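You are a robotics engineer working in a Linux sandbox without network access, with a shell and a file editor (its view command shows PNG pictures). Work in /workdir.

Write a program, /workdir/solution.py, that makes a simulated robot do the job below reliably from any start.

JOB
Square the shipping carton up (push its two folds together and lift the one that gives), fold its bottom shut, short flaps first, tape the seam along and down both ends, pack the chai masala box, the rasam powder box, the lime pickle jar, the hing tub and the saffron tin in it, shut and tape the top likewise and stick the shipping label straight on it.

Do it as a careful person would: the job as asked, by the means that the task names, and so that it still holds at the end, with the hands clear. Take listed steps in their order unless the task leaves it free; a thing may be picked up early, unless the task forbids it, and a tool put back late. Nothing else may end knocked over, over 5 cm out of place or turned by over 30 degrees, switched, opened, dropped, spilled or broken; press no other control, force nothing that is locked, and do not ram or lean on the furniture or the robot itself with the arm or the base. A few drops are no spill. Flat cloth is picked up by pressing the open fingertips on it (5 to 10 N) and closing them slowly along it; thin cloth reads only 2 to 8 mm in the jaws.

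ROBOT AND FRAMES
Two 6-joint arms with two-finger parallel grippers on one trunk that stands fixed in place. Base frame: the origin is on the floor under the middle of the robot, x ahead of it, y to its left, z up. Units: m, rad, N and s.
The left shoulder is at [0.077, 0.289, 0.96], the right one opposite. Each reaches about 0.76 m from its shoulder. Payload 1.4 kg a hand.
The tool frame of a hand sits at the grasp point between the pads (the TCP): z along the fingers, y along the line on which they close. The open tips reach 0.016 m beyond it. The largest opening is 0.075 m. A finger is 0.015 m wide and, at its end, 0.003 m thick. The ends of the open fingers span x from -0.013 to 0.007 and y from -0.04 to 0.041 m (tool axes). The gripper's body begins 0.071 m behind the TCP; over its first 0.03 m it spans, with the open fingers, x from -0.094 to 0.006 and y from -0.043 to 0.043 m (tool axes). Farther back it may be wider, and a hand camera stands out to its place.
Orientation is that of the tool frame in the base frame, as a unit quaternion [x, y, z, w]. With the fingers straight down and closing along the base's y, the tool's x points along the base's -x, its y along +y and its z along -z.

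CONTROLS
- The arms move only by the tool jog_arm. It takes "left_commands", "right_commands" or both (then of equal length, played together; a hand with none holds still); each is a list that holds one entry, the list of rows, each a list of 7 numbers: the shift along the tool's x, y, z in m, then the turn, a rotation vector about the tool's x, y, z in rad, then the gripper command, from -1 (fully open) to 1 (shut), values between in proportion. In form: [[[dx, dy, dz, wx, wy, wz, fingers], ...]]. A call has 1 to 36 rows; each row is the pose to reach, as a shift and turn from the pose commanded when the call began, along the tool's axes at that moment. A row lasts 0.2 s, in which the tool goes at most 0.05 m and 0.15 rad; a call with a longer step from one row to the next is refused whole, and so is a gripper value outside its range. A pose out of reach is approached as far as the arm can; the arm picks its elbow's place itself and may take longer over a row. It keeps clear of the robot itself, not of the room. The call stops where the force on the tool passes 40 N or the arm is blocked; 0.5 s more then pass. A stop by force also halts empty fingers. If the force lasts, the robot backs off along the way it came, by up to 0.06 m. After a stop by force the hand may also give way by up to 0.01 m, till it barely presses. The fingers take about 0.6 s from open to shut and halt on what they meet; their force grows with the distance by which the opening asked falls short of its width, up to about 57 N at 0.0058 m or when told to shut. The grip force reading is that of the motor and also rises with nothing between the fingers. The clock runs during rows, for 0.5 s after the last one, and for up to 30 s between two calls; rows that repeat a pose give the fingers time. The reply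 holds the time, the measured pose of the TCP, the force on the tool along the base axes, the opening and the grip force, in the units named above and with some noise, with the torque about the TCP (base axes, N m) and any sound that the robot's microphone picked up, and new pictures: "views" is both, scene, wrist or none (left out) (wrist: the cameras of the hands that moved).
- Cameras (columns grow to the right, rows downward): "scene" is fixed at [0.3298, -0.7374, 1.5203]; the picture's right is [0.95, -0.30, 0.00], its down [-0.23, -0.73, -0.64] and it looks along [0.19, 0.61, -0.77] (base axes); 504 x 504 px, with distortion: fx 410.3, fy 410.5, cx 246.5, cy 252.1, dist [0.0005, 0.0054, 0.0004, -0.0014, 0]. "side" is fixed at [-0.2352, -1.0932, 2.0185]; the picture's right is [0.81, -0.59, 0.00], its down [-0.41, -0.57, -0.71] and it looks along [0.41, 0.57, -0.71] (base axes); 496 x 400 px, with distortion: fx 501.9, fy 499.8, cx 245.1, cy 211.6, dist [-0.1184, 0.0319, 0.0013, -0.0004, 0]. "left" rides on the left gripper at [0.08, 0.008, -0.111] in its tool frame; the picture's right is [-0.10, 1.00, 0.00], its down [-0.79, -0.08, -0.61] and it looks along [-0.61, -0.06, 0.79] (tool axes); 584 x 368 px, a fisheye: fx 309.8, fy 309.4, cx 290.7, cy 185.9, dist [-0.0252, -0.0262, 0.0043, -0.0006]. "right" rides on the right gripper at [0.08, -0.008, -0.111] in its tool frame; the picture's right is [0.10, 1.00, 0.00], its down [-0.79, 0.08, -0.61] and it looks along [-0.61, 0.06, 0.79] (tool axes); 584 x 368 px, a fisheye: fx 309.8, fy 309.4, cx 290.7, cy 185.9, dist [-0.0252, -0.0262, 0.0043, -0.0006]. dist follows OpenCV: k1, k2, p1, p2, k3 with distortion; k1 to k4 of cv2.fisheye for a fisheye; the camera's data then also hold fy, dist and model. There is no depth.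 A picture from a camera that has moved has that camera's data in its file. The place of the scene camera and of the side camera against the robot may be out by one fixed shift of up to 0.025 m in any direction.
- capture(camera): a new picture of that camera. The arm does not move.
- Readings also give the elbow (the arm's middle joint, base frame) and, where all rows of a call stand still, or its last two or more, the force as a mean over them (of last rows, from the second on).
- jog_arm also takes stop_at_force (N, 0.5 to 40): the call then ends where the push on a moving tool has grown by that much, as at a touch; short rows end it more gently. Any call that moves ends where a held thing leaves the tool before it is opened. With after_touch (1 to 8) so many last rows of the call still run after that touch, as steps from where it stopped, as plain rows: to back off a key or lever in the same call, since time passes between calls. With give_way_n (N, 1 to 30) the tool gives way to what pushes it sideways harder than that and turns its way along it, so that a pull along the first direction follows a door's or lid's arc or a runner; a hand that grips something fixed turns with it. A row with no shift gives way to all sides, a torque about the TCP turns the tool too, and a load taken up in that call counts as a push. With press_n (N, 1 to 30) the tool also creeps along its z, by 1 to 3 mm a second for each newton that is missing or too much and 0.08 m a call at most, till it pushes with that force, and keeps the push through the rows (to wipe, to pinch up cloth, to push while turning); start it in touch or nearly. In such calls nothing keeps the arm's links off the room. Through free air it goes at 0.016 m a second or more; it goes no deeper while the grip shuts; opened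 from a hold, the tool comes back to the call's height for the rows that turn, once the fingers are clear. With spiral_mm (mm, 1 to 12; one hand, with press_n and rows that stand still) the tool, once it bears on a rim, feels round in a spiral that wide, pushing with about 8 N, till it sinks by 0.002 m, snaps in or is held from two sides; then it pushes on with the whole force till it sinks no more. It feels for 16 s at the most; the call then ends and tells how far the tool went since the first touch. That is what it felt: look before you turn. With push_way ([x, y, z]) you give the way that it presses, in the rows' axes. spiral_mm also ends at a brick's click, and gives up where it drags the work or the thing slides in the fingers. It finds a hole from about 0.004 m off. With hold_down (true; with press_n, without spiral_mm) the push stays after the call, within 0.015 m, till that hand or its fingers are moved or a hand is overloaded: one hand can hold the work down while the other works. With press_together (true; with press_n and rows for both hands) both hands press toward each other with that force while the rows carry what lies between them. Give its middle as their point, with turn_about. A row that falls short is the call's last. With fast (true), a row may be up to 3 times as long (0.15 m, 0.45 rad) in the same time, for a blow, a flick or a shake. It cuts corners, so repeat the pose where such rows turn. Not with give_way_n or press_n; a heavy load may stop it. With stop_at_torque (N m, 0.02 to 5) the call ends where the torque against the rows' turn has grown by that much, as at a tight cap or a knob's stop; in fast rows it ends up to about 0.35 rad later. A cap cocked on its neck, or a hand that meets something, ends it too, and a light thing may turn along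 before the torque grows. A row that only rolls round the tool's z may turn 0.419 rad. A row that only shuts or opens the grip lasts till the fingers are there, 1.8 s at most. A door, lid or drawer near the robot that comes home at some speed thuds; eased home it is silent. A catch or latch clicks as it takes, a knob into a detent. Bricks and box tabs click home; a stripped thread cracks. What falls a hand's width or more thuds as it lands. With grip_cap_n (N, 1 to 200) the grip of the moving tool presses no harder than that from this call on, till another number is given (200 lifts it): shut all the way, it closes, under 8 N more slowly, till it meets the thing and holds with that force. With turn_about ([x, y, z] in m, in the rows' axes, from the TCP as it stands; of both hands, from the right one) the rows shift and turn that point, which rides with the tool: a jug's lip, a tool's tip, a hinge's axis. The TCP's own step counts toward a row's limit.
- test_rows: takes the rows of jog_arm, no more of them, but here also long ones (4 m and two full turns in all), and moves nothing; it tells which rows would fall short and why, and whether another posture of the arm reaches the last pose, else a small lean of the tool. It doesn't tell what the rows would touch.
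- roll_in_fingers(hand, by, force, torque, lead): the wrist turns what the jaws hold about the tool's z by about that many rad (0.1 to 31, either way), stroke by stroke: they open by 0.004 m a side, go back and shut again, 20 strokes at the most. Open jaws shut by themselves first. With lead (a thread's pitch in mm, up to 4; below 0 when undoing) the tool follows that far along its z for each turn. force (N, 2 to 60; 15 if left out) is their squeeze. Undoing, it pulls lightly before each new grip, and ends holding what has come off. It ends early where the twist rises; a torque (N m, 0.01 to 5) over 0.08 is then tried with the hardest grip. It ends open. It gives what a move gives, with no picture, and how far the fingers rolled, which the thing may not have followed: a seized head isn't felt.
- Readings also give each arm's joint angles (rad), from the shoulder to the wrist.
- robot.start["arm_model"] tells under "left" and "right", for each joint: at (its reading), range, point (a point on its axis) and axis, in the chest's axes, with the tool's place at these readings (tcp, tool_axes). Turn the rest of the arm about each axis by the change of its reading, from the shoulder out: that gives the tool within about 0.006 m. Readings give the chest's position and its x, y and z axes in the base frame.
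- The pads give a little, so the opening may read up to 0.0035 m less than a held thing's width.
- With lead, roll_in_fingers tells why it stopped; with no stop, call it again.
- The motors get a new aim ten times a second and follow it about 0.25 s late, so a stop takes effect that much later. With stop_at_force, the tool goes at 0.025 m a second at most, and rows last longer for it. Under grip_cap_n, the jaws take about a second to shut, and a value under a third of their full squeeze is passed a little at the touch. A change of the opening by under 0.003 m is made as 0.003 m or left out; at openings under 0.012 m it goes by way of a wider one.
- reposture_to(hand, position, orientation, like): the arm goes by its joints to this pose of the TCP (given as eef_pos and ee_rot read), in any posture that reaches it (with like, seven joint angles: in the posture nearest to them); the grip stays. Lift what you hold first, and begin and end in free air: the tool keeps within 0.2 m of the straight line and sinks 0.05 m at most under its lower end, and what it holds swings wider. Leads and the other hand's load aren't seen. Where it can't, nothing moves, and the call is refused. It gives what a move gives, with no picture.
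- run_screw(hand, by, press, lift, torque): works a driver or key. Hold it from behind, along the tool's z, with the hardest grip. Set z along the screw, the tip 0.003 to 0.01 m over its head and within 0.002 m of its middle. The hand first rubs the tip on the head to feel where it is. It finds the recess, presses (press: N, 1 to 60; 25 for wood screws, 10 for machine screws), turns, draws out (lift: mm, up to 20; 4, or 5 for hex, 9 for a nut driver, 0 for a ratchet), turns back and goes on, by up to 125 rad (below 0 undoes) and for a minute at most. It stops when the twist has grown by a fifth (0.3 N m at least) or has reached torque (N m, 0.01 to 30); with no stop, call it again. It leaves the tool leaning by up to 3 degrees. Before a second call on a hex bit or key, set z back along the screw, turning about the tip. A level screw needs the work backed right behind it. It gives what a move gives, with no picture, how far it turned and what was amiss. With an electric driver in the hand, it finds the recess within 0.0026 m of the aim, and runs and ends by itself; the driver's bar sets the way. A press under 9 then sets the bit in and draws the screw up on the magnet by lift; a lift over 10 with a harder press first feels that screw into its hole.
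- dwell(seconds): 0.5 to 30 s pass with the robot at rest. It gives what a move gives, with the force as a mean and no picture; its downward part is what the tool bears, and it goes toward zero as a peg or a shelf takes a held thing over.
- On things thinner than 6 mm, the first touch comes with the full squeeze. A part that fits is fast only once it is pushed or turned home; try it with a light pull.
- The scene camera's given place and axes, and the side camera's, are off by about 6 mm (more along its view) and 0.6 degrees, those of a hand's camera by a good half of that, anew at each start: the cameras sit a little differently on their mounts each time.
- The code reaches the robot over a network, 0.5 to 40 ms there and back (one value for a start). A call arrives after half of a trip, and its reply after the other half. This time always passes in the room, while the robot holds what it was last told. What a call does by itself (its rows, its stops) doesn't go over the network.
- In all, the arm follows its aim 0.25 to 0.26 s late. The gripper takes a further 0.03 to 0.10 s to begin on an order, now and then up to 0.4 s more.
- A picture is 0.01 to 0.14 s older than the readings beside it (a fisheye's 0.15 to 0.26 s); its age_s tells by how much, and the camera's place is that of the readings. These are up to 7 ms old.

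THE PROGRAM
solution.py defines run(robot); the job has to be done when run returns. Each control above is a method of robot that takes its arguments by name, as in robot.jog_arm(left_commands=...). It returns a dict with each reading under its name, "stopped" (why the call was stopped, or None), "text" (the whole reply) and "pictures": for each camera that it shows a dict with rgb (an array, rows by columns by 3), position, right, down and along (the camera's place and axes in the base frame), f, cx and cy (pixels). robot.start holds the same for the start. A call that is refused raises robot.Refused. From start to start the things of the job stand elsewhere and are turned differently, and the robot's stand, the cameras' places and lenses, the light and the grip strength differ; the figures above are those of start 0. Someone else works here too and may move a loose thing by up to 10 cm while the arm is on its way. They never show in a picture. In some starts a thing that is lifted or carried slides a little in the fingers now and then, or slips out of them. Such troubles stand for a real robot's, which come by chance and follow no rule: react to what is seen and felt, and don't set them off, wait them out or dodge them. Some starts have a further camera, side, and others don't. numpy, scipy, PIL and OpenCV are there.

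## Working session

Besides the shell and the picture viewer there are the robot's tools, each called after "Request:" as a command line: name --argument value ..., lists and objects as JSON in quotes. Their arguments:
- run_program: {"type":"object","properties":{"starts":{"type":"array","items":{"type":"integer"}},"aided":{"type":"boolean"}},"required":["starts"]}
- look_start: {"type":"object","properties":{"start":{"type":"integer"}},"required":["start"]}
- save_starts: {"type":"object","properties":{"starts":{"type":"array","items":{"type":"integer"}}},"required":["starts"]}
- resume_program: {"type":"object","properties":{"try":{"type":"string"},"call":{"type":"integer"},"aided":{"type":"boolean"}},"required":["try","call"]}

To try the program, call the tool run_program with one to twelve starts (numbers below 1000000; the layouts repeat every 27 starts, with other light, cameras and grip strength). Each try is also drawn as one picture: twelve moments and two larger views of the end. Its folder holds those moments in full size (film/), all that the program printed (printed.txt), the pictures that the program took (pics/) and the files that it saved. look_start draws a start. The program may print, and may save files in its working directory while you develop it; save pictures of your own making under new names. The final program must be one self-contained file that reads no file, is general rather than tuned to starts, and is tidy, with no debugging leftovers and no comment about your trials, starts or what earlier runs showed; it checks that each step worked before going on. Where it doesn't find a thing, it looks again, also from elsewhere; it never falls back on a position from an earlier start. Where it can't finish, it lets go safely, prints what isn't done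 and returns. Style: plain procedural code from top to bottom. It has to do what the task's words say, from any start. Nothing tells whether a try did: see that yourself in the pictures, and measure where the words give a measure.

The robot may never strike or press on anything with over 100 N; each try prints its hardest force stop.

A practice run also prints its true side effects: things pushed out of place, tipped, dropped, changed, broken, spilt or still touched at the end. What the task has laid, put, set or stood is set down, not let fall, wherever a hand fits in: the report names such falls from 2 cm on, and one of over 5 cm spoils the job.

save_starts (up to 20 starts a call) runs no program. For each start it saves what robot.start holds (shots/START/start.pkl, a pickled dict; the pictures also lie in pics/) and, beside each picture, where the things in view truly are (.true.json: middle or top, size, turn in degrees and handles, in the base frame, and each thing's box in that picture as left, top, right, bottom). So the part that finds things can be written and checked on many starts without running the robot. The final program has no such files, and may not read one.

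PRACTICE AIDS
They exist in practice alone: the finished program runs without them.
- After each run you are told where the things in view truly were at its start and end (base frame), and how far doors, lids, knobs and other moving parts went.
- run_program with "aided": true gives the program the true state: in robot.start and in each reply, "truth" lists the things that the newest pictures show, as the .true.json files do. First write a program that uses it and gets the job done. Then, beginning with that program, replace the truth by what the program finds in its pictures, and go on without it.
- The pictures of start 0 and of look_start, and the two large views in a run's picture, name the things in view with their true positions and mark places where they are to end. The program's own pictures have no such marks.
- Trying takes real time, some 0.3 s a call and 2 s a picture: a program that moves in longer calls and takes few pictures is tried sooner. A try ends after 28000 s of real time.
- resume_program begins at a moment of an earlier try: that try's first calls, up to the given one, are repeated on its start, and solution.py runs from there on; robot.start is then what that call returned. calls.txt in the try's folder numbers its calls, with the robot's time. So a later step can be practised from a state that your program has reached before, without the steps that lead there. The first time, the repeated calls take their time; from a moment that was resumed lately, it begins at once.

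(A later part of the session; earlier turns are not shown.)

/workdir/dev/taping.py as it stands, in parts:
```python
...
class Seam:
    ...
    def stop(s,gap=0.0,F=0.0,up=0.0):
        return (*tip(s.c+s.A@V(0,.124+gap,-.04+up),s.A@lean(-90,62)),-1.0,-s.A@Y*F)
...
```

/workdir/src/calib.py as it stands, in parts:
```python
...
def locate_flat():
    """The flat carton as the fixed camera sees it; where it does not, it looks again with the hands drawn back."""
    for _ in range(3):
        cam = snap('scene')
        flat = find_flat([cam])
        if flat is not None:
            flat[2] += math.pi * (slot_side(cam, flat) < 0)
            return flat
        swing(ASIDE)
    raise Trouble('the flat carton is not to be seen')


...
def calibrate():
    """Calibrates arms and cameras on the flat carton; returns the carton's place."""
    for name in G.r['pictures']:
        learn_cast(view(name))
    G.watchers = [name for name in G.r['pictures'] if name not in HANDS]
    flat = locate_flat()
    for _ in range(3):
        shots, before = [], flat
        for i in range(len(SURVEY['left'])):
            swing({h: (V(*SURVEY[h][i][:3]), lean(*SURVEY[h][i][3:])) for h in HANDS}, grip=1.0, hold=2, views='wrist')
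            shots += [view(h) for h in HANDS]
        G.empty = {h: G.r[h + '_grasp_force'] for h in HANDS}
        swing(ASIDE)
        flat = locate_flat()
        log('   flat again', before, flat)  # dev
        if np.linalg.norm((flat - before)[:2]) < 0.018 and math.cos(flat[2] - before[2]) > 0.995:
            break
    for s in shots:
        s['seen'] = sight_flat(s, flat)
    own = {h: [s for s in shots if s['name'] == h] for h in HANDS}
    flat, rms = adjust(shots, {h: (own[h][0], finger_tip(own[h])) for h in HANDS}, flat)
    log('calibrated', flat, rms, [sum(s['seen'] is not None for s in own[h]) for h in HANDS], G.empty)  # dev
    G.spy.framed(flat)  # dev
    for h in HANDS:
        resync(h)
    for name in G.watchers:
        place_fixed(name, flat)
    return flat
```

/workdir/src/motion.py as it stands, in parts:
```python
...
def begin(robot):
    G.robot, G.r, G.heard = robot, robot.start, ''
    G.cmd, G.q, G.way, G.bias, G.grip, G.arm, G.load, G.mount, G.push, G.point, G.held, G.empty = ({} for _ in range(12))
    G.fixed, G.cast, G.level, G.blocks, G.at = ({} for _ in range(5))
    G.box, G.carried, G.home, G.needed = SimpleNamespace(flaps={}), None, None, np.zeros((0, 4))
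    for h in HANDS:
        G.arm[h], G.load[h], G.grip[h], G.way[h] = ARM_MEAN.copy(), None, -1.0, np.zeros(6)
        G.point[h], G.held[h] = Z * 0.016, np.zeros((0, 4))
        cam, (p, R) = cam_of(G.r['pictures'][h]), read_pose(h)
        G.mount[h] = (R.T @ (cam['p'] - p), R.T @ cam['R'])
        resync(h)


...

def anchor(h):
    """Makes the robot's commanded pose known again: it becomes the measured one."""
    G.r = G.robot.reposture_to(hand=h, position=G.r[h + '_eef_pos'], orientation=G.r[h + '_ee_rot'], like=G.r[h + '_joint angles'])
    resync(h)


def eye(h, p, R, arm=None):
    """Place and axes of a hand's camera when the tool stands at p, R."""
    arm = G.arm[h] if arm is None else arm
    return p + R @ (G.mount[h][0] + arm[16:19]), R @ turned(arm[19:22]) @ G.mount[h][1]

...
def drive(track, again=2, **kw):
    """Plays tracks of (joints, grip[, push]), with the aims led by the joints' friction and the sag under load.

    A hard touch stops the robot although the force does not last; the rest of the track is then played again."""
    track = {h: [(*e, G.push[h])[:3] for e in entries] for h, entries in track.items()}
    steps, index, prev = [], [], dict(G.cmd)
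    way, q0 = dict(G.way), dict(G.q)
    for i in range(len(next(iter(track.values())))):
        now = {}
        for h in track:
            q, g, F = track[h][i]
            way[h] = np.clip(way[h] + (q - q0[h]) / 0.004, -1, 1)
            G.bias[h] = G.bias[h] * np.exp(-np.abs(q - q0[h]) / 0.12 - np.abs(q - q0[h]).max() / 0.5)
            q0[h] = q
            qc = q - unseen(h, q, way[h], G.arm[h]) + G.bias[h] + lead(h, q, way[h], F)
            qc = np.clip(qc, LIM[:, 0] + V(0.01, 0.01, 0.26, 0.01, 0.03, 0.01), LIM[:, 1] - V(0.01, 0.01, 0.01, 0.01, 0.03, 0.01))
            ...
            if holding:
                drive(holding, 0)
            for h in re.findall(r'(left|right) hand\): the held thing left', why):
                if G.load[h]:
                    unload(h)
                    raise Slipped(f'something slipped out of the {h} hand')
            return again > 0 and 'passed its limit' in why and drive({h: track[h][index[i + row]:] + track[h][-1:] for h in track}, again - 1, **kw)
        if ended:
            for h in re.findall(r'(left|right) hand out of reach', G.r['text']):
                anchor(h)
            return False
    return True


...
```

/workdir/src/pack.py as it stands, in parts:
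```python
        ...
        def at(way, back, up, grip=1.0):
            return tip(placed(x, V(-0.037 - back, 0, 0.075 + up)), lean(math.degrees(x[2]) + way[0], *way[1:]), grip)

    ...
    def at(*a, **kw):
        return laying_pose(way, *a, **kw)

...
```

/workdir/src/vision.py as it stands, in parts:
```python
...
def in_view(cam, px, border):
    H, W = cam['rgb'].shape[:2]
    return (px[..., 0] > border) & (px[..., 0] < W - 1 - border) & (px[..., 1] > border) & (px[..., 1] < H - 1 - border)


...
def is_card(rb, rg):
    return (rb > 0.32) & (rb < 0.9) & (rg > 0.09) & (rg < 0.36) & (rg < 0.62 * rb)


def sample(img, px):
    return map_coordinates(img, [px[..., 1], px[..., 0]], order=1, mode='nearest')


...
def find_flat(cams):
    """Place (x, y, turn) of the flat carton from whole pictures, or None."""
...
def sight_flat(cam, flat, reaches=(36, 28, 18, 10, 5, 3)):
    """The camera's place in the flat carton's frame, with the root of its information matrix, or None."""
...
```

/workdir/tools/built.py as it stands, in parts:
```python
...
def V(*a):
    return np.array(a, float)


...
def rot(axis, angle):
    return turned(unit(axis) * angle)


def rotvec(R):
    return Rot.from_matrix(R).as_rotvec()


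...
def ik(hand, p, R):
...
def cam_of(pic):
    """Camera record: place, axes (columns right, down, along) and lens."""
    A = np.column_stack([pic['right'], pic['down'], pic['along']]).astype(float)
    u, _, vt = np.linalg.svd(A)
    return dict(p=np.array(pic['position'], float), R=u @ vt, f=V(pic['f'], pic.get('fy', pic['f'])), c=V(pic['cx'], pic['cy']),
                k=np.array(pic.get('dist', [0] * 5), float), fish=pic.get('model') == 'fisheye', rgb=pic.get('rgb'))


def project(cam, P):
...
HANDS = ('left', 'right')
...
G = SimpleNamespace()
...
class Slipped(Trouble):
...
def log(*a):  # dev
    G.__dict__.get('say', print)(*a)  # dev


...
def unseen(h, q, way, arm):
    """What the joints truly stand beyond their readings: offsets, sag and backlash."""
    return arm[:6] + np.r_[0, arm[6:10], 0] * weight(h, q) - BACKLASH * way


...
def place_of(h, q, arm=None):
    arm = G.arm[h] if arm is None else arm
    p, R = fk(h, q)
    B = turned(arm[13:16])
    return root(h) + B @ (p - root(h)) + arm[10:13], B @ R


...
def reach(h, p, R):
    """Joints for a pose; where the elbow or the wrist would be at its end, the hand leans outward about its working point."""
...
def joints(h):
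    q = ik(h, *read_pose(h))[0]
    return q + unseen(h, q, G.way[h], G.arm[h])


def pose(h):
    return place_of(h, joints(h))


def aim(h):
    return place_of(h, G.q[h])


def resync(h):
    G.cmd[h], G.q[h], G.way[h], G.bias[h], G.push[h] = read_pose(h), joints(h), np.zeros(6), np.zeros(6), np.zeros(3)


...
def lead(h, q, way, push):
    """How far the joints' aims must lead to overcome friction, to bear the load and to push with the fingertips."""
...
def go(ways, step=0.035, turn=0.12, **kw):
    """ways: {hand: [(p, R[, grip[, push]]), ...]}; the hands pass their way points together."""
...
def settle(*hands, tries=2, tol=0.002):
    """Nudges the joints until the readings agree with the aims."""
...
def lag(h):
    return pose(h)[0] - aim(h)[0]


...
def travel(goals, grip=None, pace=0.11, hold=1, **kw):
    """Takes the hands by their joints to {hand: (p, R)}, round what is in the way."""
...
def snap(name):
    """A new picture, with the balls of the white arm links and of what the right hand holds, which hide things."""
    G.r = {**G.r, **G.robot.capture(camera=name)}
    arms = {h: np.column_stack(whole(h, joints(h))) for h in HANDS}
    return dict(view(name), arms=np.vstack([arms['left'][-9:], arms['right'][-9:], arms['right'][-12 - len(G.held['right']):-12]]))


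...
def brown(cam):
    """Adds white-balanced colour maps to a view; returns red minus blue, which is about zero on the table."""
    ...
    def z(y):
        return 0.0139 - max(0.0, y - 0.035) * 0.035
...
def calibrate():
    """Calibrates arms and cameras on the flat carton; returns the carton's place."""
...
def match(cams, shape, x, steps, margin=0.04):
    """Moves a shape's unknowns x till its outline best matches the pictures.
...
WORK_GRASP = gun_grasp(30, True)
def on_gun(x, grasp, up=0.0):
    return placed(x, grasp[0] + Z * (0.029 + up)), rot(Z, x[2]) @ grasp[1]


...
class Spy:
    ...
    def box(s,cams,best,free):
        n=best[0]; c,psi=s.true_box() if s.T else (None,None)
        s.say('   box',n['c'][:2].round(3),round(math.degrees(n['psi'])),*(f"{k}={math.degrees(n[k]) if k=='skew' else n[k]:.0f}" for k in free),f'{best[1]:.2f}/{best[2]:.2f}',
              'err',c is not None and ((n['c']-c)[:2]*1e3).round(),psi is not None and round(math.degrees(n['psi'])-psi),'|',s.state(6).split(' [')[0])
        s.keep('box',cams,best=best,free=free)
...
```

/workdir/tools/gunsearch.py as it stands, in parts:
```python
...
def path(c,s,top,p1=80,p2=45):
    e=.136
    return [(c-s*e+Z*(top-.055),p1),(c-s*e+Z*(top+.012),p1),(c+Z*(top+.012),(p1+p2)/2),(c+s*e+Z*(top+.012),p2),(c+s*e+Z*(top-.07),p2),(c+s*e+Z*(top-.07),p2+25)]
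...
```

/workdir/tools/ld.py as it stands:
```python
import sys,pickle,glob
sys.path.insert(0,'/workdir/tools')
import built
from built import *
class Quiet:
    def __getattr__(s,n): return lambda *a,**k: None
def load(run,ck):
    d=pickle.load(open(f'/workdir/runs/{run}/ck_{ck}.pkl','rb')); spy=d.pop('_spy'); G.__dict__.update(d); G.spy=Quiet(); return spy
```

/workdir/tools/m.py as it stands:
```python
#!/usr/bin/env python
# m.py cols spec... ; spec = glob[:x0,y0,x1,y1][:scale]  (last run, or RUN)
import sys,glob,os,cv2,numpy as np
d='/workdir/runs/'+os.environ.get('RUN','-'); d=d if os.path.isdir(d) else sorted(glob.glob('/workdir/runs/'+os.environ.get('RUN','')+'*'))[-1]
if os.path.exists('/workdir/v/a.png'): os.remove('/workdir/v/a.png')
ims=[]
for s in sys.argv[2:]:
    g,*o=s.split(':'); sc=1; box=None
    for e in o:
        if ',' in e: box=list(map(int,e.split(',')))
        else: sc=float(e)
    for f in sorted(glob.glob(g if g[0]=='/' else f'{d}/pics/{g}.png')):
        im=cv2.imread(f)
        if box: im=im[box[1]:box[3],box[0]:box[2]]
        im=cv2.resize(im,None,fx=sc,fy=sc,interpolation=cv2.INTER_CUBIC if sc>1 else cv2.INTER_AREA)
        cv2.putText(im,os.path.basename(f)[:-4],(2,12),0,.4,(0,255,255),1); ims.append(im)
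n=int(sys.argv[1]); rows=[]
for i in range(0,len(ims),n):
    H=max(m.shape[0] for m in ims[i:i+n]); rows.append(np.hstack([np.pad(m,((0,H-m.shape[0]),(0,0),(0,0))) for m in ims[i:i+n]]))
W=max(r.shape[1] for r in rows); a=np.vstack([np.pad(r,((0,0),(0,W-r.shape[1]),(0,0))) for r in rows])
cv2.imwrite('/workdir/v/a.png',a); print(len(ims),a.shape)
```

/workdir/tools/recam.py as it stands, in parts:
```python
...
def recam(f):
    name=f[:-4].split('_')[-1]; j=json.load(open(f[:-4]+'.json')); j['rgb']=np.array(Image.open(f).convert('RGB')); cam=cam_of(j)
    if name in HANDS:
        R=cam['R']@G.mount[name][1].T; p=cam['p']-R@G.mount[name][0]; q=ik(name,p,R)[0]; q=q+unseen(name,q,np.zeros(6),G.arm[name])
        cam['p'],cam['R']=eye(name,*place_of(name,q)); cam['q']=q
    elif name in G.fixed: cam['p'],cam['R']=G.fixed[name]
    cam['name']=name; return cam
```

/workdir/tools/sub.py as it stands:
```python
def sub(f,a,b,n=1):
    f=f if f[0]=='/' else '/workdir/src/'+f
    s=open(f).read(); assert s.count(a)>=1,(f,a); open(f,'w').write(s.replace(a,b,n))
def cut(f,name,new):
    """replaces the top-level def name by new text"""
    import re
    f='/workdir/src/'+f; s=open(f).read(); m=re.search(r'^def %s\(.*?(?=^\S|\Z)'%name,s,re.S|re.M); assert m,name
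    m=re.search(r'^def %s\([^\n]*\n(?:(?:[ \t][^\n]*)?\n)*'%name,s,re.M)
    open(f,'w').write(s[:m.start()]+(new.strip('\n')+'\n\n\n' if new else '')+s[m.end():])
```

View /workdir/v/a.png

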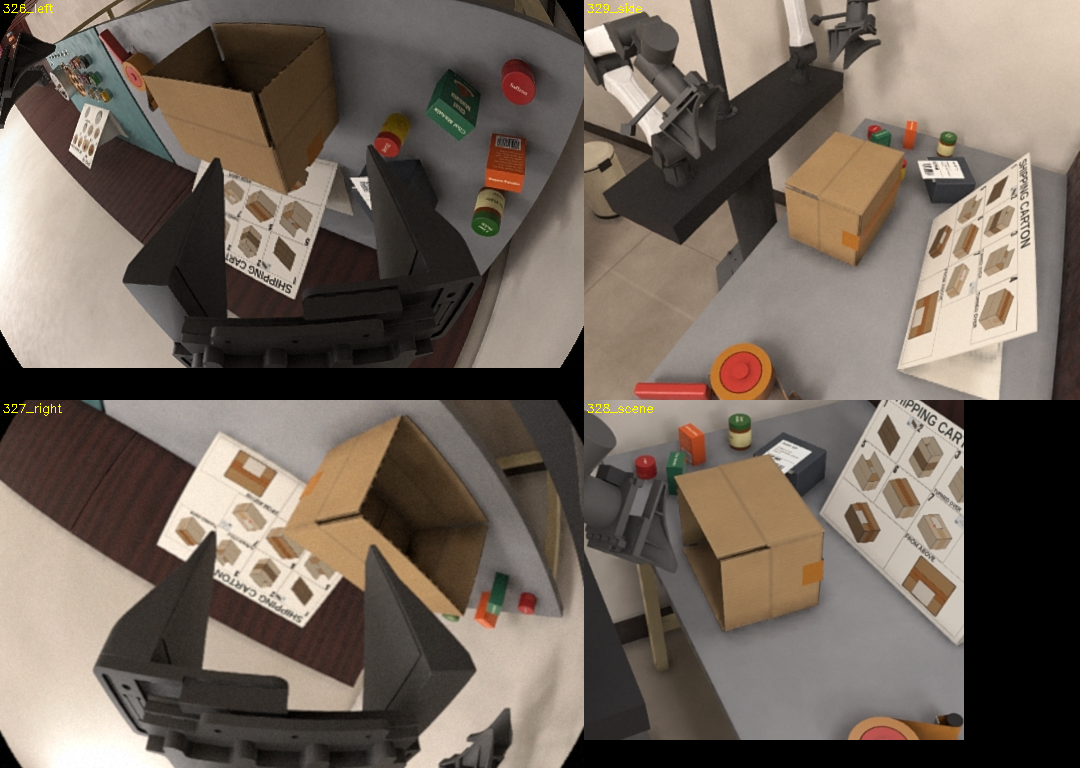

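```bash
cd /workdir; cat > exp/a.py <<'E'
def gunlog(tag):
    t=G.spy.T['red tape gun']
    log(tag,'lag',(lag('right')*1e3).round(),'rot',np.degrees(rotvec(aim('right')[1].T@pose('right')[1])).round(1),'F',G.r['right_force'],'gun',t['centre'],t['yaw'],t['tilt'],G.spy.n-G.spy.seen['red tape gun'])
def exp():
    x=G.at['gun']; grasp=WORK_GRASP
    travel({'right': on_gun(x, grasp, 0.07)}, grip=-0.4)
    settle('right')
    cams=[snap(n) for n in ('right', *G.watchers)]
    seen, pure, full = match(cams, gun_shape, x, (0.006, 0.006, 0.06), 0.03)
    alone=match(cams[:1], gun_shape, x, (0.006, 0.006, 0.06), 0.03)
    log(seen,alone); gunlog('hover')
    for up in (0.05,0.035,0.025,0.015,0.008,0.0):
        go({'right': [on_gun(seen, grasp, up)]}, step=0.015)
        c=snap('right'); snap('side'); gunlog(f'up {up}')
        log('    ',match([c], gun_shape, seen, (0.006, 0.006, 0.06), 0.03))
    settle('right'); snap('right'); snap('side'); gunlog('settled')
E
python3 tools/build.py "last=-1,src='098_start1',ck='4',exp=exp" exp/a.py
```

```text
(no output)
```

Request:
resume_program --try "098_start1" --call 189 --aided true

```text
start 1: the program ran to its end; ended at 351 s after 29 calls; force stops 0; side effects: order carton back bottom is still touched; order carton front bottom is still touched; order gun is still touched; picture: runs/099_start1/film.png
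truly, at the start (base frame, m): chai masala box middle [0.359, -0.049, 0.777], turned -123.0 degrees; shipping carton inside top [0.501, -0.173, 0.828], turned -92.0 degrees; rasam powder box middle [0.432, 0.228, 0.777], turned 178.0 degrees; lime pickle jar middle [0.512, 0.034, 0.775], turned 79.0 degrees; hing tub middle [0.434, 0.069, 0.771], turned 72.0 degrees; saffron tin middle [0.459, 0.151, 0.758], turned -93.0 degrees; shipping label middle [0.598, 0.054, 0.815], turned -99.0 degrees; shipping carton left bottom flap middle [0.457, -0.137, 0.749], turned to 0.0 degrees (shut 90.0, open 0.0); shipping carton front bottom flap middle [0.452, -0.172, 0.742], turned to 0.0 degrees (shut 90.0, open 0.0); shipping carton back bottom flap middle [0.446, -0.342, 0.752], turned to 0.0 degrees (shut 90.0, open 0.0); shipping carton left wall middle [0.547, -0.14, 0.749], turned to 2.0 degrees (shut 90.0, open 0.0); shipping carton right bottom flap middle [0.449, -0.377, 0.745], turned to -0.0 degrees (shut 90.0, open 0.0); shipping carton back wall middle [0.54, -0.345, 0.752], turned to 178.0 degrees (shut 90.0, open 0.0); label feeder middle [0.623, 0.05, 0.777], turned -99.0 degrees; shipping carton right wall middle [0.539, -0.38, 0.745], turned to 2.0 degrees (shut 90.0, open 0.0); shipping carton left top flap middle [0.637, -0.143, 0.749], turned to 0.0 degrees (shut 90.0, open 0.0)
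truly, at the end (base frame, m): shipping carton middle [0.363, -0.116, 0.876], turned -88.0 degrees; chai masala box middle [0.334, 0.307, 0.777], turned -89.0 degrees; shipping carton inside top [0.45, -0.113, 0.921], turned -88.0 degrees; rasam powder box middle [0.432, 0.228, 0.777], turned 178.0 degrees; lime pickle jar middle [0.535, 0.306, 0.775], turned 78.0 degrees; hing tub middle [0.434, 0.069, 0.771], turned 72.0 degrees; saffron tin middle [0.459, 0.151, 0.758], turned -93.0 degrees; shipping label middle [0.598, 0.054, 0.815], turned -99.0 degrees; shipping carton left bottom flap middle [0.446, -0.037, 0.923], turned to 89.7 degrees (shut 90.0, open 0.0); shipping carton left wall middle [0.446, 0.006, 0.876], turned to 88.5 degrees (shut 90.0, open 0.0); red tape gun middle [0.441, -0.671, 0.769], turned 32.0 degrees; shipping carton front bottom flap middle [0.406, -0.115, 0.927], turned to 90.0 degrees (shut 90.0, open 0.0); shipping carton back bottom flap middle [0.493, -0.116, 0.927], turned to 89.9 degrees (shut 90.0, open 0.0); shipping carton back wall middle [0.537, -0.115, 0.876], turned to 91.5 degrees (shut 90.0, open 0.0); shipping carton left top flap middle [0.446, 0.006, 0.786], turned to -0.1 degrees (shut 90.0, open 0.0); shipping carton right bottom flap middle [0.453, -0.194, 0.923], turned to 89.7 degrees (shut 90.0, open 0.0)
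truly, parts that move: shipping carton left bottom flap turns from 90 (shut) to 0 (open) degrees: 0 at the start, 0 to 97.5 on the way, 89.7 at the end; shipping carton front bottom flap turns from 90 (shut) to 0 (open) degrees: 0 at the start, -2.8 to 90 on the way, 90 at the end; shipping carton back bottom flap turns from 90 (shut) to 0 (open) degrees: 0 at the start, -20.2 to 90.3 on the way, 89.9 at the end; shipping carton left wall turns from 90 (shut) to 0 (open) degrees: 2 at the start, 2 to 135 on the way, 88.5 at the end; shipping carton right bottom flap turns from 90 (shut) to 0 (open) degrees: -0 at the start, -1.4 to 90 on the way, 89.7 at the end; shipping carton back wall turns from 90 (shut) to 0 (open) degrees: 178 at the start, 45 to 178 on the way, 91.5 at the end; shipping carton right wall turns from 90 (shut) to 0 (open) degrees: 2 at the start, 2 to 135 on the way, 88.5 at the end; shipping carton left top flap turns from 90 (shut) to 0 (open) degrees: 0 at the start, -0.1 to 0 on the way, -0.1 at the end
```

```bash
cd /workdir; cut -c1-170 runs/099_start1/log.txt; ls runs/099_start1/pics | grep right.png | tail -8 | tr '\n' ' '; python3 tools/m.py 3 $(ls runs/099_start1/pics/*right.png | tail -6 | sed 's|^|/workdir/|; s|$|:130,40,480,368|')
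```

```text
[196 343s] [ 0.4208 -0.6614  0.4171] (array([ 0.4202, -0.6618,  0.4176]), np.float64(0.9967194405868377), np.float64(0.8922482202345436))
[196 343s] hover lag [ -6.  17. -18.] rot [ 3.4 -0.2  1.7] F [-2.1, 4.9, 0.6] gun [0.429, -0.657, 0.769] 24 0 0
[199 344s] up 0.05 lag [-9. 19. -8.] rot [2.9 0.5 2.6] F [2.2, -6.0, -0.1] gun [0.427, -0.656, 0.769] 23 0 0
[199 344s]      (array([ 0.4195, -0.6615,  0.3996]), np.float64(0.9985637309043756), np.float64(0.8238842309377897))
[202 345s] up 0.035 lag [-9. 16.  5.] rot [2.  1.6 2.4] F [-1.2, 1.8, 7.2] gun [0.428, -0.657, 0.769] 24 0 0
[202 345s]      (array([ 0.4192, -0.6636,  0.4052]), np.float64(0.9979217801424876), np.float64(0.7999042009650865))
[205 346s] up 0.025 lag [-6. 13. 13.] rot [1.  2.9 2.2] F [-2.6, 1.7, 9.5] gun [0.43, -0.659, 0.769] 25 0 0
[205 346s]      (array([ 0.4206, -0.6658,  0.4286]), np.float64(0.9963297024539652), np.float64(0.7703764592997092))
[208 347s] up 0.015 lag [-5. 13. 23.] rot [0.8 4.4 2.4] F [-0.6, 3.4, 9.5] gun [0.432, -0.662, 0.769] 26 0 0
[208 347s]      (array([ 0.4216, -0.6659,  0.4373]), np.float64(0.9951211175457356), np.float64(0.7314611149987741))
[211 348s] up 0.008 lag [-3. 11. 29.] rot [0.2 5.5 1.9] F [-2.0, 3.4, 12.4] gun [0.432, -0.662, 0.769] 27 0 0
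[211 348s]      (array([ 0.4228, -0.6671,  0.4635]), np.float64(0.993779769858506), np.float64(0.7060952466076892))
[214 349s] up 0.0 lag [ 1.  7. 35.] rot [-1.2  6.4  1. ] F [-3.0, 3.2, 13.8] gun [0.435, -0.665, 0.769] 28 0 0
[214 349s]      (array([ 0.4257, -0.6703,  0.4867]), np.float64(0.9917923352722364), np.float64(0.6966294091846098))
[218 351s] settled lag [ 8. -1. 33.] rot [-2.5  6.2 -1.5] F [-6.9, 2.9, 13.9] gun [0.441, -0.671, 0.769] 32 0 0
231_right.png 235_right.png 238_right.png 241_right.png 244_right.png 247_right.png 250_right.png 254_right.png 6 (656, 1050, 3)
```

View /workdir/v/a.png

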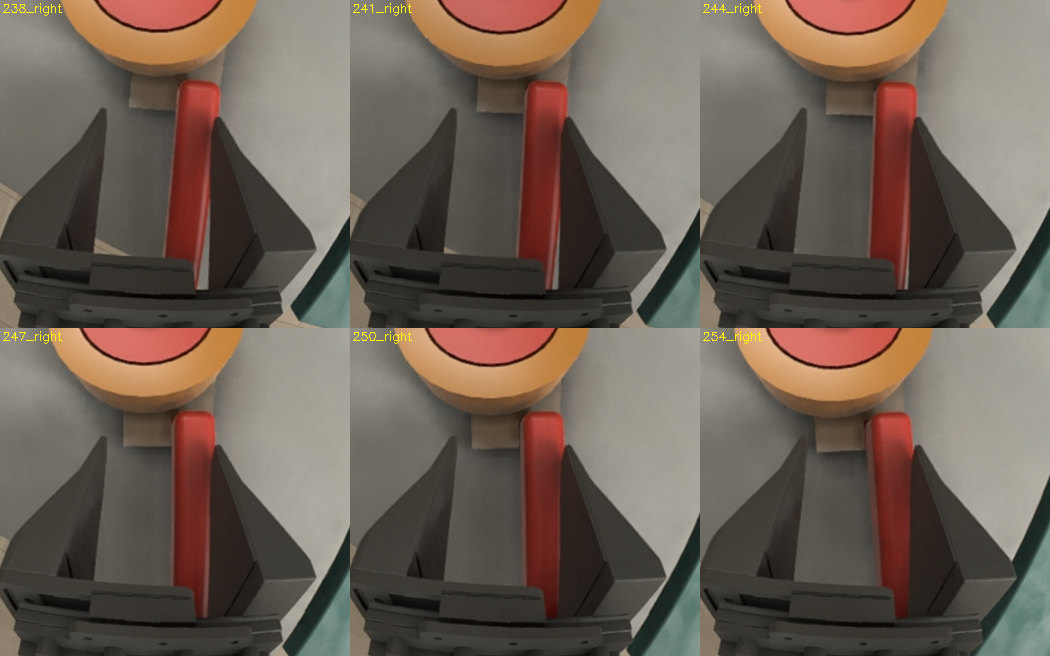

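```bash
cd /workdir; cat > /tmp/a.py <<'E'
import sys,json; sys.path.insert(0,'/workdir/tools')
from ld import *
def readq(f):
    j=json.load(open(f)); j['rgb']=None; cam=cam_of(j); R=cam['R']@G.mount['right'][1].T; p=cam['p']-R@G.mount['right'][0]; return ik('right',p,R)[0]
for run,n in (('098_start1',224),('098_start3',None),('098_start37',None),('098_start0',None),('098_start9',None)):
    load(run,4)
    print(run,'bias',G.bias['right'].round(3),'push',G.push['right'],'load',G.load['right'],'point',G.point['right'],'e0',(G.q['right']-joints('right')).round(3))
    x=G.at['gun']; q=reach('right',*on_gun(x,WORK_GRASP,0.07))
    fs=sorted(glob.glob(f'/workdir/runs/{run}/pics/*_right.json'))
    for f in fs:
        r=readq(f); t=r+unseen('right',r,np.zeros(6),G.arm['right'])
        if np.abs(t-q).max()<0.16 and int(f.split('/')[-1][:3])>150:
            print('  ',f[-14:],'aim-true',(q-t).round(3),'lag',((place_of('right',t)[0]-place_of('right',q)[0])*1e3).round()); break
    print('   q',q.round(2),'lead',lead('right',q,np.ones(6),np.zeros(3)).round(3),'unseen',unseen('right',q,np.zeros(6),G.arm['right']).round(3))
E
python3 /tmp/a.py
```

```text
098_start1 bias [ 0.  0.  0. -0.  0. -0.] push [0. 0. 0.] load None point [0.    0.    0.016] e0 [-0.025 -0.017  0.044 -0.017 -0.031 -0.078]
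   224_right.json aim-true [-0.001  0.006 -0.089  0.006 -0.006  0.014] lag [ -9.  19. -19.]
   q [-1.15  1.14  0.83  1.17  1.05  1.56] lead [0.006 0.028 0.016 0.012 0.018 0.017] unseen [0.005 0.018 0.003 0.039 0.065 0.014]
098_start3 bias [ 0.  0.  0. -0.  0. -0.] push [0. 0. 0.] load None point [0.    0.    0.016] e0 [-0.084 -0.004  0.035 -0.01  -0.066 -0.103]
   288_right.json aim-true [-0.002  0.003 -0.068 -0.005 -0.002  0.004] lag [ -8.  18. -15.]
   q [-1.12  1.04  1.02  1.07  1.06  1.59] lead [0.006 0.027 0.016 0.012 0.017 0.017] unseen [ 0.002  0.011  0.007 -0.008 -0.003  0.016]
098_start37 bias [ 0.  0. -0. -0.  0.  0.] push [0. 0. 0.] load None point [0.    0.    0.016] e0 [-0.017  0.001 -0.003  0.015 -0.017 -0.012]
   200_right.json aim-true [ 0.006 -0.005 -0.005 -0.001  0.012  0.001] lag [-2.  1. -2.]
   q [-1.15  1.15  0.81  1.2   1.06  1.56] lead [0.006 0.028 0.016 0.012 0.017 0.017] unseen [ 0.005  0.017  0.003  0.053  0.013 -0.053]
098_start0 bias [ 0. -0.  0. -0.  0. -0.] push [0. 0. 0.] load None point [0.    0.    0.016] e0 [-0.034 -0.022  0.049 -0.016 -0.021 -0.062]
   218_right.json aim-true [-0.006 -0.006 -0.026  0.003 -0.008  0.001] lag [ -2.   8. -10.]
   q [-1.1   1.04  1.03  1.05  1.06  1.62] lead [0.006 0.027 0.016 0.012 0.017 0.017] unseen [ 0.01   0.014  0.001 -0.032  0.038  0.03 ]
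098_start9 bias [ 0. -0.  0. -0.  0. -0.] push [0. 0. 0.] load None point [0.    0.    0.016] e0 [-0.062 -0.008  0.04  -0.008 -0.048 -0.086]
   223_right.json aim-true [-0.003  0.014 -0.04   0.009 -0.001 -0.004] lag [-2.  8. -4.]
   q [-1.1   0.95  1.2   0.98  1.05  1.61] lead [0.006 0.026 0.015 0.012 0.018 0.017] unseen [ 0.001  0.01  -0.007  0.029 -0.01   0.079]
```

```bash
cd /workdir; cat > /tmp/a.py <<'E'
import sys,json,os; sys.path.insert(0,'/workdir/tools')
from ld import *
for run in ('098_start1','098_start3','098_start37','098_start0','098_start9','093_start5'):
  for ck in range(1,12):
    if not os.path.exists(f'/workdir/runs/{run}/ck_{ck}.pkl'): continue
    load(run,ck); out=[]
    for h in HANDS:
        out+=[h[0],(lag(h)*1e3).round(),np.degrees(rotvec(pose(h)[1]@aim(h)[1].T)).round(1)]
    print(run[4:],ck,*out)
E
python3 /tmp/a.py
```

```text
start1 1 l [13.  4.  2.] [ 0.7 -2.6  0.5] r [-2.  3. 11.] [-0.6 -0.8 -1.3]
start1 2 l [ 1.  2. -4.] [ 0.6 -2.  -0.8] r [-0.  9.  9.] [ 2.1 -1.4 -1. ]
start1 3 l [-0.  3. -5.] [ 0.6 -1.7 -0.8] r [-1.  4. 10.] [ 2.  -0.3 -2.7]
start1 4 l [-8. -2.  1.] [-1.7  1.6 -2. ] r [-1.  1. 10.] [ 1.8 -0.2 -3. ]
start3 1 l [ 6. -0. 11.] [-0.3 -1.9  0.4] r [-6.  4. 14.] [-0.8 -0.2  0.3]
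start3 2 l [-2. -2.  4.] [-0.2 -2.5  0.3] r [-0.  7. 10.] [ 1.8 -0.9 -2. ]
start3 3 l [-3. -1.  3.] [-0.3 -2.3  0.3] r [-1.  6.  9.] [ 1.9 -0.7 -2.1]
start3 4 l [-27.  -5.  -4.] [-1.   4.5 -3.5] r [-0.  6.  9.] [ 1.3 -0.6 -2. ]
start37 1 l [13. -1.  3.] [-0.1 -2.3 -0.9] r [-7.  2. 11.] [-1.  -1.  -0.4]
start37 2 l [-4.  3. -2.] [ 0.4 -2.6 -1.3] r [-1.  7. 11.] [ 1.8 -1.3 -1.8]
start37 3 l [0. 0. 2.] [-0.3  0.2  0.1] r [ 1. -0.  1.] [-0.3 -0.6 -0.2]
start37 4 l [-17.  -1.   1.] [-1.7  4.6 -1.9] r [ 2. -1.  1.] [-0.4 -0.5 -0.2]
start37 5 l [-3.  1. -2.] [ 0.2 -0.2  0. ] r [ 4. -7. 11.] [-2.1 -1.  -0.3]
start37 6 l [-4.  2. -2.] [0.2 0.7 0.1] r [-0. -2.  1.] [-0.1 -0.5 -0.3]
start37 7 l [ 2. -1.  3.] [-0.6 -1.3 -0.2] r [ 1. -2. -2.] [ 0.  -0.3 -0.5]
start37 8 l [-19.  -2.   1.] [-1.5  5.1 -1.9] r [-0. -2.  1.] [-0.3 -0.1 -0.5]
start37 9 l [-1.  4. -0.] [ 0.2 -0.1 -0. ] r [ 6. -5. 16.] [-1.8 -2.  -0.4]
start37 10 l [-0. -0.  1.] [ 0.  -0.7 -0.1] r [3. 2. 4.] [ 0.7 -1.4 -0.3]
start37 11 l [1. 1. 3.] [ 0.1 -0.9  0.1] r [ 1. -1.  2.] [-0.1 -0.1  0.3]
start0 1 l [11.  2.  3.] [ 0.2 -2.4 -1.1] r [-4.  7. 12.] [-1.2 -0.9  0.7]
start0 2 l [ 1.  4. -2.] [ 0.7 -1.8 -1.1] r [ 0.  7. 11.] [ 2.  -1.1 -1.7]
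start0 3 l [-0.  5. -4.] [ 0.7 -1.6 -1.1] r [ 0.  7. 11.] [ 1.9 -0.8 -1.9]
start0 4 l [-4.  1. -1.] [-0.8  1.3 -2.1] r [ 2.  4. 12.] [ 1.6 -0.5 -1.4]
start9 1 l [10.  1. 13.] [ 0.1 -2.6  0.5] r [-1.  3. 17.] [-0.9 -1.   0.5]
start9 2 l [4. 5. 2.] [ 0.7 -2.8 -0.5] r [ 1.  6. 12.] [ 1.4 -1.4 -1.5]
start9 3 l [4. 5. 4.] [ 0.6 -3.  -0.5] r [ 1.  6. 10.] [ 1.5 -1.4 -1.6]
start9 4 l [-3.  1. -1.] [-0.6  0.6 -1.9] r [ 1.  5. 11.] [ 1.3 -0.9 -1.8]
start9 5 l [ 3.  6. -3.] [ 1.3 -2.  -0.5] r [-1.  1.  7.] [-2.1 -0.5 -0. ]
start9 6 l [ 5.  5. -1.] [ 0.8 -2.4 -0.1] r [ 0.  5. 11.] [ 1.6 -1.3 -1.8]
start9 7 l [  4.   2. -15.] [ 2.5 -0.1  0.3] r [0. 0. 0.] [0. 0. 0.]
start5 5 l [-1. -4. -3.] [1.7 0.7 0.5] r [ 6. -6. 13.] [-2.1 -2.1  0.1]
start5 6 l [ 3. -3. -2.] [1.4 0.6 1.1] r [5. 2. 0.] [-0.4  0.1 -1.3]
start5 7 l [ 1.  2. -6.] [1.6 0.8 0.7] r [ 5.  2. -3.] [-0.2  0.3 -1.4]
start5 8 l [-3. -5. -3.] [-0.7  0.9 -1.4] r [3. 2. 0.] [-0.8  0.2 -1.7]
start5 9 l [-4.  0.  3.] [ 1.3 -0.4 -0.3] r [  6. -12.  28.] [-2.9 -2.5 -0.6]
start5 10 l [-2. -1. -2.] [ 0.5 -0.5 -0.3] r [ 4. -5. 13.] [-0.  -2.2 -0.9]
start5 11 l [-2. -1. -4.] [ 0.5 -0.3 -0.3] r [-2.  1.  8.] [-0.  -1.1  0.2]
```

```bash
cd /workdir; sed -n '/^def calibrate/,$p' bak/src_093/calib.py; grep -n "resync" src/*.py
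```

```text
def calibrate():
    """Calibrates arms and cameras on the flat carton; returns the carton's place."""
    for name in G.r['pictures']:
        learn_cast(view(name))
    G.watchers = [name for name in G.r['pictures'] if name not in HANDS]
    flat = locate_flat()
    shots = []
    for i in range(len(SURVEY['left'])):
        swing({h: (V(*SURVEY[h][i][:3]), lean(*SURVEY[h][i][3:])) for h in HANDS}, grip=1.0, hold=2, views='wrist')
        shots += [view(h) for h in HANDS]
    G.empty = {h: G.r[h + '_grasp_force'] for h in HANDS}
    for s in shots:
        s['seen'] = sight_flat(s, flat)
    own = {h: [s for s in shots if s['name'] == h] for h in HANDS}
    flat, rms = adjust(shots, {h: (own[h][0], finger_tip(own[h])) for h in HANDS}, flat)
    log('calibrated', flat, rms, [sum(s['seen'] is not None for s in own[h]) for h in HANDS], G.empty)  # dev
    G.spy.framed(flat)  # dev
    for h in HANDS:
        resync(h)
    swing({'left': (V(0.3, 0.2, 1.0), lean(-20, 25)), 'right': (V(0.28, -0.42, 1.0), lean(-20, 20))})
    for name in G.watchers:
        place_fixed(name, flat)
    return flat
src/calib.py:61:        resync(h)
src/motion.py:41:        resync(h)
src/motion.py:104:def resync(h):
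src/motion.py:115:    resync(h)
src/motion.py:209:                resync(h)
```

```bash
cd /workdir
for s in 37 9; do grep "gun [tls]" runs/098_start$s/log.txt | cut -c1-110; done; cat tools/sub.py; ls runs/098_start37/d_box* | tr '\n' ' ' | sed 's|runs/098_start37/||g'
```

```text
[179 333s]      gun tack true-model vuz [-0. -1. -7.] tilt 90 90 roller [ -2. -99.  50.]
[180 336s]      gun tack pressed true-model vuz [ 2. -2. -4.] tilt 92 91 roller [  3. -79.  18.]
[202 371s]      gun strip true-model vuz [-1.  0. -8.] tilt 90 90 roller [   7. -154.  -36.]
[204 375s]      gun leg true-model vuz [-1. -6. -6.] tilt 89 89 roller [   1. -124.  -13.]
[209 383s]      gun top true-model vuz [ 0. -2. -3.] tilt 91 90 roller [  5. -95.  17.]
[210 387s]      gun top true-model vuz [-0. -3. -3.] tilt 91 90 roller [ 8.  0. 17.]
[216 401s]      gun leg true-model vuz [ 3. -0. -5.] tilt 89 88 roller [ -7. 126. -38.]
[437 776s]      gun tack true-model vuz [-1. -0. -7.] tilt 89 89 roller [  -6. -101.   46.]
[438 779s]      gun tack pressed true-model vuz [ 2. -2. -4.] tilt 91 90 roller [  1. -77.  16.]
[469 831s]      gun strip true-model vuz [-1. -0. -7.] tilt 90 90 roller [   5. -156.  -35.]
[471 836s]      gun leg true-model vuz [-1. -5. -4.] tilt 89 89 roller [   2. -123.  -13.]
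[476 843s]      gun top true-model vuz [ 2. -1. -2.] tilt 91 90 roller [  6. -94.  15.]
[477 847s]      gun top true-model vuz [-0. -3. -3.] tilt 90 90 roller [ 7.  2. 15.]
[482 860s]      gun leg true-model vuz [ 4.  2. -2.] tilt 90 89 roller [ -3. 130. -39.]
[202 352s]      gun tack true-model vuz [-4. -0. -6.] tilt 91 91 roller [   6. -102.   58.]
[203 355s]      gun tack pressed true-model vuz [-3. -1. -4.] tilt 88 89 roller [ -9. -72.  18.]
[207 362s]      gun tack true-model vuz [-3.  0. -6.] tilt 92 92 roller [  20. -101.   64.]
[208 364s]      gun tack pressed true-model vuz [-3. -1. -4.] tilt 88 89 roller [  2. -71.  18.]
[231 403s]      gun strip true-model vuz [-4.  2. -6.] tilt 89 90 roller [  16. -151.  -36.]
[233 407s]      gun leg true-model vuz [-5. -5. -5.] tilt 89 90 roller [  20. -126.    3.]
[236 413s]      gun leg true-model vuz [-6. -4. -5.] tilt 90 91 roller [  33. -122.   12.]
[239 419s]      gun leg true-model vuz [-6. -5. -5.] tilt 89 90 roller [   5. -124.    3.]
[244 427s]      gun top true-model vuz [-3. -0. -4.] tilt 90 90 roller [ 12. -90.  18.]
[245 431s]      gun top true-model vuz [-4. -2. -3.] tilt 90 90 roller [13.  9. 17.]
[251 445s]      gun leg true-model vuz [-3.  2. -7.] tilt 91 91 roller [ 20. 132. -18.]
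def sub(f,a,b,n=1):
    f=f if f[0]=='/' else '/workdir/src/'+f
    s=open(f).read(); assert s.count(a)>=1,(f,a); open(f,'w').write(s.replace(a,b,n))
def cut(f,name,new):
    """replaces the top-level def name by new text"""
    import re
    f='/workdir/src/'+f; s=open(f).read(); m=re.search(r'^def %s\(.*?(?=^\S|\Z)'%name,s,re.S|re.M); assert m,name
    m=re.search(r'^def %s\([^\n]*\n(?:(?:[ \t][^\n]*)?\n)*'%name,s,re.M)
    open(f,'w').write(s[:m.start()]+(new.strip('\n')+'\n\n\n' if new else '')+s[m.end():])
d_box_112.pkl d_box_121.pkl d_box_129.pkl d_box_140.pkl d_box_148.pkl d_box_157.pkl d_box_168.pkl d_box_187.pkl d_box_196.pkl d_box_224.pkl d_box_232.pkl d_box_245.pkl d_box_257.pkl d_box_266.pkl d_box_288.pkl d_box_311.pkl d_box_334.pkl d_box_357.pkl d_box_377.pkl d_box_382.pkl d_box_393.pkl d_box_401.pkl d_box_412.pkl d_box_423.pkl d_box_445.pkl d_box_454.pkl d_box_463.pkl d_box_490.pkl d_box_502.pkl 
```

```bash
cd /workdir; cat > /tmp/a.py <<'E'
import sys,json,os; sys.path.insert(0,'/workdir/tools')
from ld import *
load('098_start37',5)
rows=[]
for n in (224,245,502):
    d=pickle.load(open(f'runs/098_start37/d_box_{n}.pkl','rb')); b=d['best'][0]; box=(b['c'],b['psi']); ims=[]
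    for cam in d['cams']:
        brown(cam)
        # unrolled seam: right wall, top, left wall
        s=np.arange(-0.2,0.2,0.001); v=np.arange(-0.06,0.06,0.001)
        u=np.clip(s,-0.122,0.122); z=0.002-(np.abs(s)-np.abs(u))
        P=box[0]+np.stack(np.broadcast_arrays(v[:,None],u[None],z[None]),-1)@rot(Z,box[1]).T
        px=project(cam,P).astype(np.float32)
        im=cv2.remap(cam['rgb'],px[...,0],px[...,1],cv2.INTER_LINEAR)[...,::-1].copy()
        rb=cv2.remap(cam['rb'],px[...,0],px[...,1],cv2.INTER_LINEAR)
        cv2.putText(im,f"{n} {cam['name']}",(2,12),0,.4,(0,255,255),1)
        ims.append(np.hstack([im,cv2.cvtColor(np.clip(rb*170,0,255).astype(np.uint8),cv2.COLOR_GRAY2BGR)]))
    rows+=ims
cv2.imwrite('v/a.png',np.vstack(rows))
E
python3 /tmp/a.py
```

```text
(no output)
```

View /workdir/v/a.png

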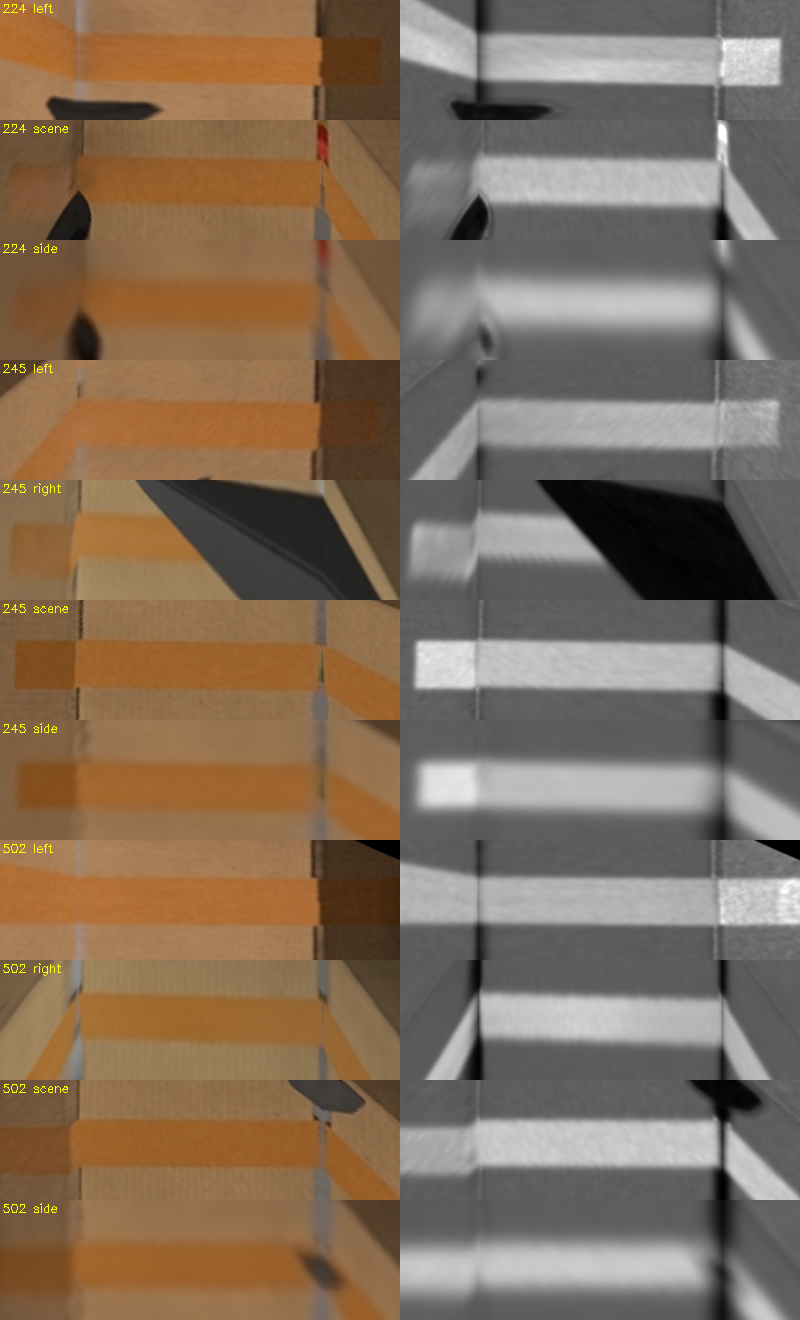

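```bash
cd /workdir; cp -r src bak/src_098; cat > /tmp/e.py <<'E'
import sys; sys.path.insert(0,'/workdir/tools')
from sub import *
cut('motion.py','anchor','''
def anchor(h):
    """Rows count from the robot's commanded pose; this makes it the one on record. Where that is refused, it is done later."""
    p, R = G.cmd[h]
    try:
        G.r = G.robot.reposture_to(hand=h, position=p.tolist(), orientation=Rot.from_matrix(R).as_quat().tolist(), like=G.r[h + '_joint angles'])
        G.adrift.discard(h)
    except G.robot.Refused:
        G.adrift.add(h)
''')
sub('motion.py',"""            for h in re.findall(r'(left|right) hand out of reach', G.r['text']):
                anchor(h)""","""            for h in re.findall(r'(left|right) hand out of reach', G.r['text']):
                resync(h)
                anchor(h)""")
sub('motion.py',"G.robot, G.r, G.heard = robot, robot.start, ''","G.robot, G.r, G.heard, G.adrift = robot, robot.start, '', set(HANDS)")
sub('motion.py',"""    track = {h: [(*e, G.push[h])[:3] for e in entries] for h, entries in track.items()}
""","""    track = {h: [(*e, G.push[h])[:3] for e in entries] for h, entries in track.items()}
    for h in G.adrift & set(track):
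        anchor(h)
""")
sub('motion.py',"""                resync(h)
                anchor(h)
            return False""","""                resync(h)
                G.adrift.add(h)
            return False""")
sub('calib.py',"""            flat[2] += math.pi * (slot_side(cam, flat) < 0)
            return flat""","""            return flat""")
sub('calib.py',"""        cam = snap('scene')
        flat = find_flat([cam])""","""        flat = find_flat([snap('scene')])""")
sub('calib.py',"math.cos(flat[2] - before[2]) > 0.995","abs(math.cos(flat[2] - before[2])) > 0.995")
sub('calib.py',"""    for s in shots:
        s['seen'] = sight_flat(s, flat)
    own""","""    for _ in range(2):
        for s in shots:
            s['seen'] = sight_flat(s, flat)
        log('   slots', sum(slot_side(s) for s in shots if s['seen']))  # dev
        if sum(slot_side(s) for s in shots if s['seen']) > 0:
            break
        flat[2] += math.pi
    own""")
sub('calib.py',"""    for h in HANDS:
        resync(h)
    for name""","""    for h in HANDS:
        G.q[h] = joints(h)
    for name""")
cut('vision.py','slot_side','''
def slot_side(cam):
    """Positive if a sighting of the flat carton has the dark slots between the flaps on the side where the model has them."""
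    def dark(y):
        P = np.array([[[s * u, y + d, 0.012] for d in np.arange(-0.01, 0.0101, 0.001)] for s in (-1, 1) for u in np.linspace(0.062, 0.122, 7)])
        px = project(dict(cam, p=cam['seen'][0], R=cam['seen'][1]), P)
        g, ok = sample(cam['im'][..., 1], px), is_card(sample(cam['rb'], px), sample(cam['rg'], px)) & in_view(cam, px, 2)
        return ((1 - g.min(1) / np.median(g, 1)) * (ok[:, 0] & ok[:, -1])).sum()
    return dark(0.035) - dark(-0.035)
''')
E
python3 /tmp/e.py; python3 tools/build.py; cat tools/recam.py; ls runs/098_start12/pics | head -50 | grep png | tr '\n' ' '
```

```text
import sys,json,pickle,glob,os; sys.path.insert(0,'/workdir/tools')
import built; from built import *
from PIL import Image
def load(run,ck=1):
    d=pickle.load(open(f'/workdir/runs/{run}/ck_{ck}.pkl','rb')); sp=d.pop('_spy'); G.__dict__.clear(); G.__dict__.update(d); return sp
def recam(f):
    name=f[:-4].split('_')[-1]; j=json.load(open(f[:-4]+'.json')); j['rgb']=np.array(Image.open(f).convert('RGB')); cam=cam_of(j)
    if name in HANDS:
        R=cam['R']@G.mount[name][1].T; p=cam['p']-R@G.mount[name][0]; q=ik(name,p,R)[0]; q=q+unseen(name,q,np.zeros(6),G.arm[name])
        cam['p'],cam['R']=eye(name,*place_of(name,q)); cam['q']=q
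    elif name in G.fixed: cam['p'],cam['R']=G.fixed[name]
    cam['name']=name; return cam
000_left.png 000_right.png 000_scene.png 000_side.png 001_scene.png 002_left.png 002_right.png 003_left.png 003_right.png 005_left.png 005_right.png 007_left.png 007_right.png 008_left.png 008_right.png 010_left.png 010_right.png 011_left.png 011_right.png 013_left.png 013_right.png 014_left.png 014_right.png 017_scene.png 018_left.png 
```

```bash
cd /workdir; cat > /tmp/a.py <<'E'
import sys; sys.path.insert(0,'/workdir/tools')
from recam import *
for run in sorted(os.path.basename(d) for d in glob.glob('/workdir/runs/098_*')):
    if not os.path.exists(f'/workdir/runs/{run}/ck_1.pkl'): continue
    load(run,1)
    fs=[f for f in sorted(glob.glob(f'/workdir/runs/{run}/pics/*.png')) if f.endswith(('left.png','right.png'))][2:20]
    out=[]
    for turn in (0,math.pi):
        flat=G.flat+V(0,0,turn); sc=[]
        for f in fs:
            s=recam(f); s['seen']=sight_flat(s,flat)
            if s['seen']: sc.append(slot_side(s))
        out+=[len(sc),round(sum(sc),1),round(min(sc),1),round(max(sc),1),'|']
    print(run,*out)
E
python3 /tmp/a.py
```

```text
098_start0 18 106.2 2.3 9.2 | 14 -76.7 -9.3 -0.8 |
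098_start1 18 117.0 3.1 10.7 | 15 -99.6 -10.7 -0.8 |
098_start12 13 -79.3 -11.6 0.9 | 17 122.3 -0.1 11.5 |
098_start2 18 90.9 1.8 8.7 | 15 -67.6 -8.7 -2.3 |
098_start3 18 80.9 1.2 7.8 | 15 -71.6 -7.8 -1.7 |
098_start37 18 103.6 1.8 9.4 | 15 -96.0 -9.4 -2.2 |
098_start9 18 100.9 1.9 9.4 | 13 -74.0 -9.2 -1.7 |
```

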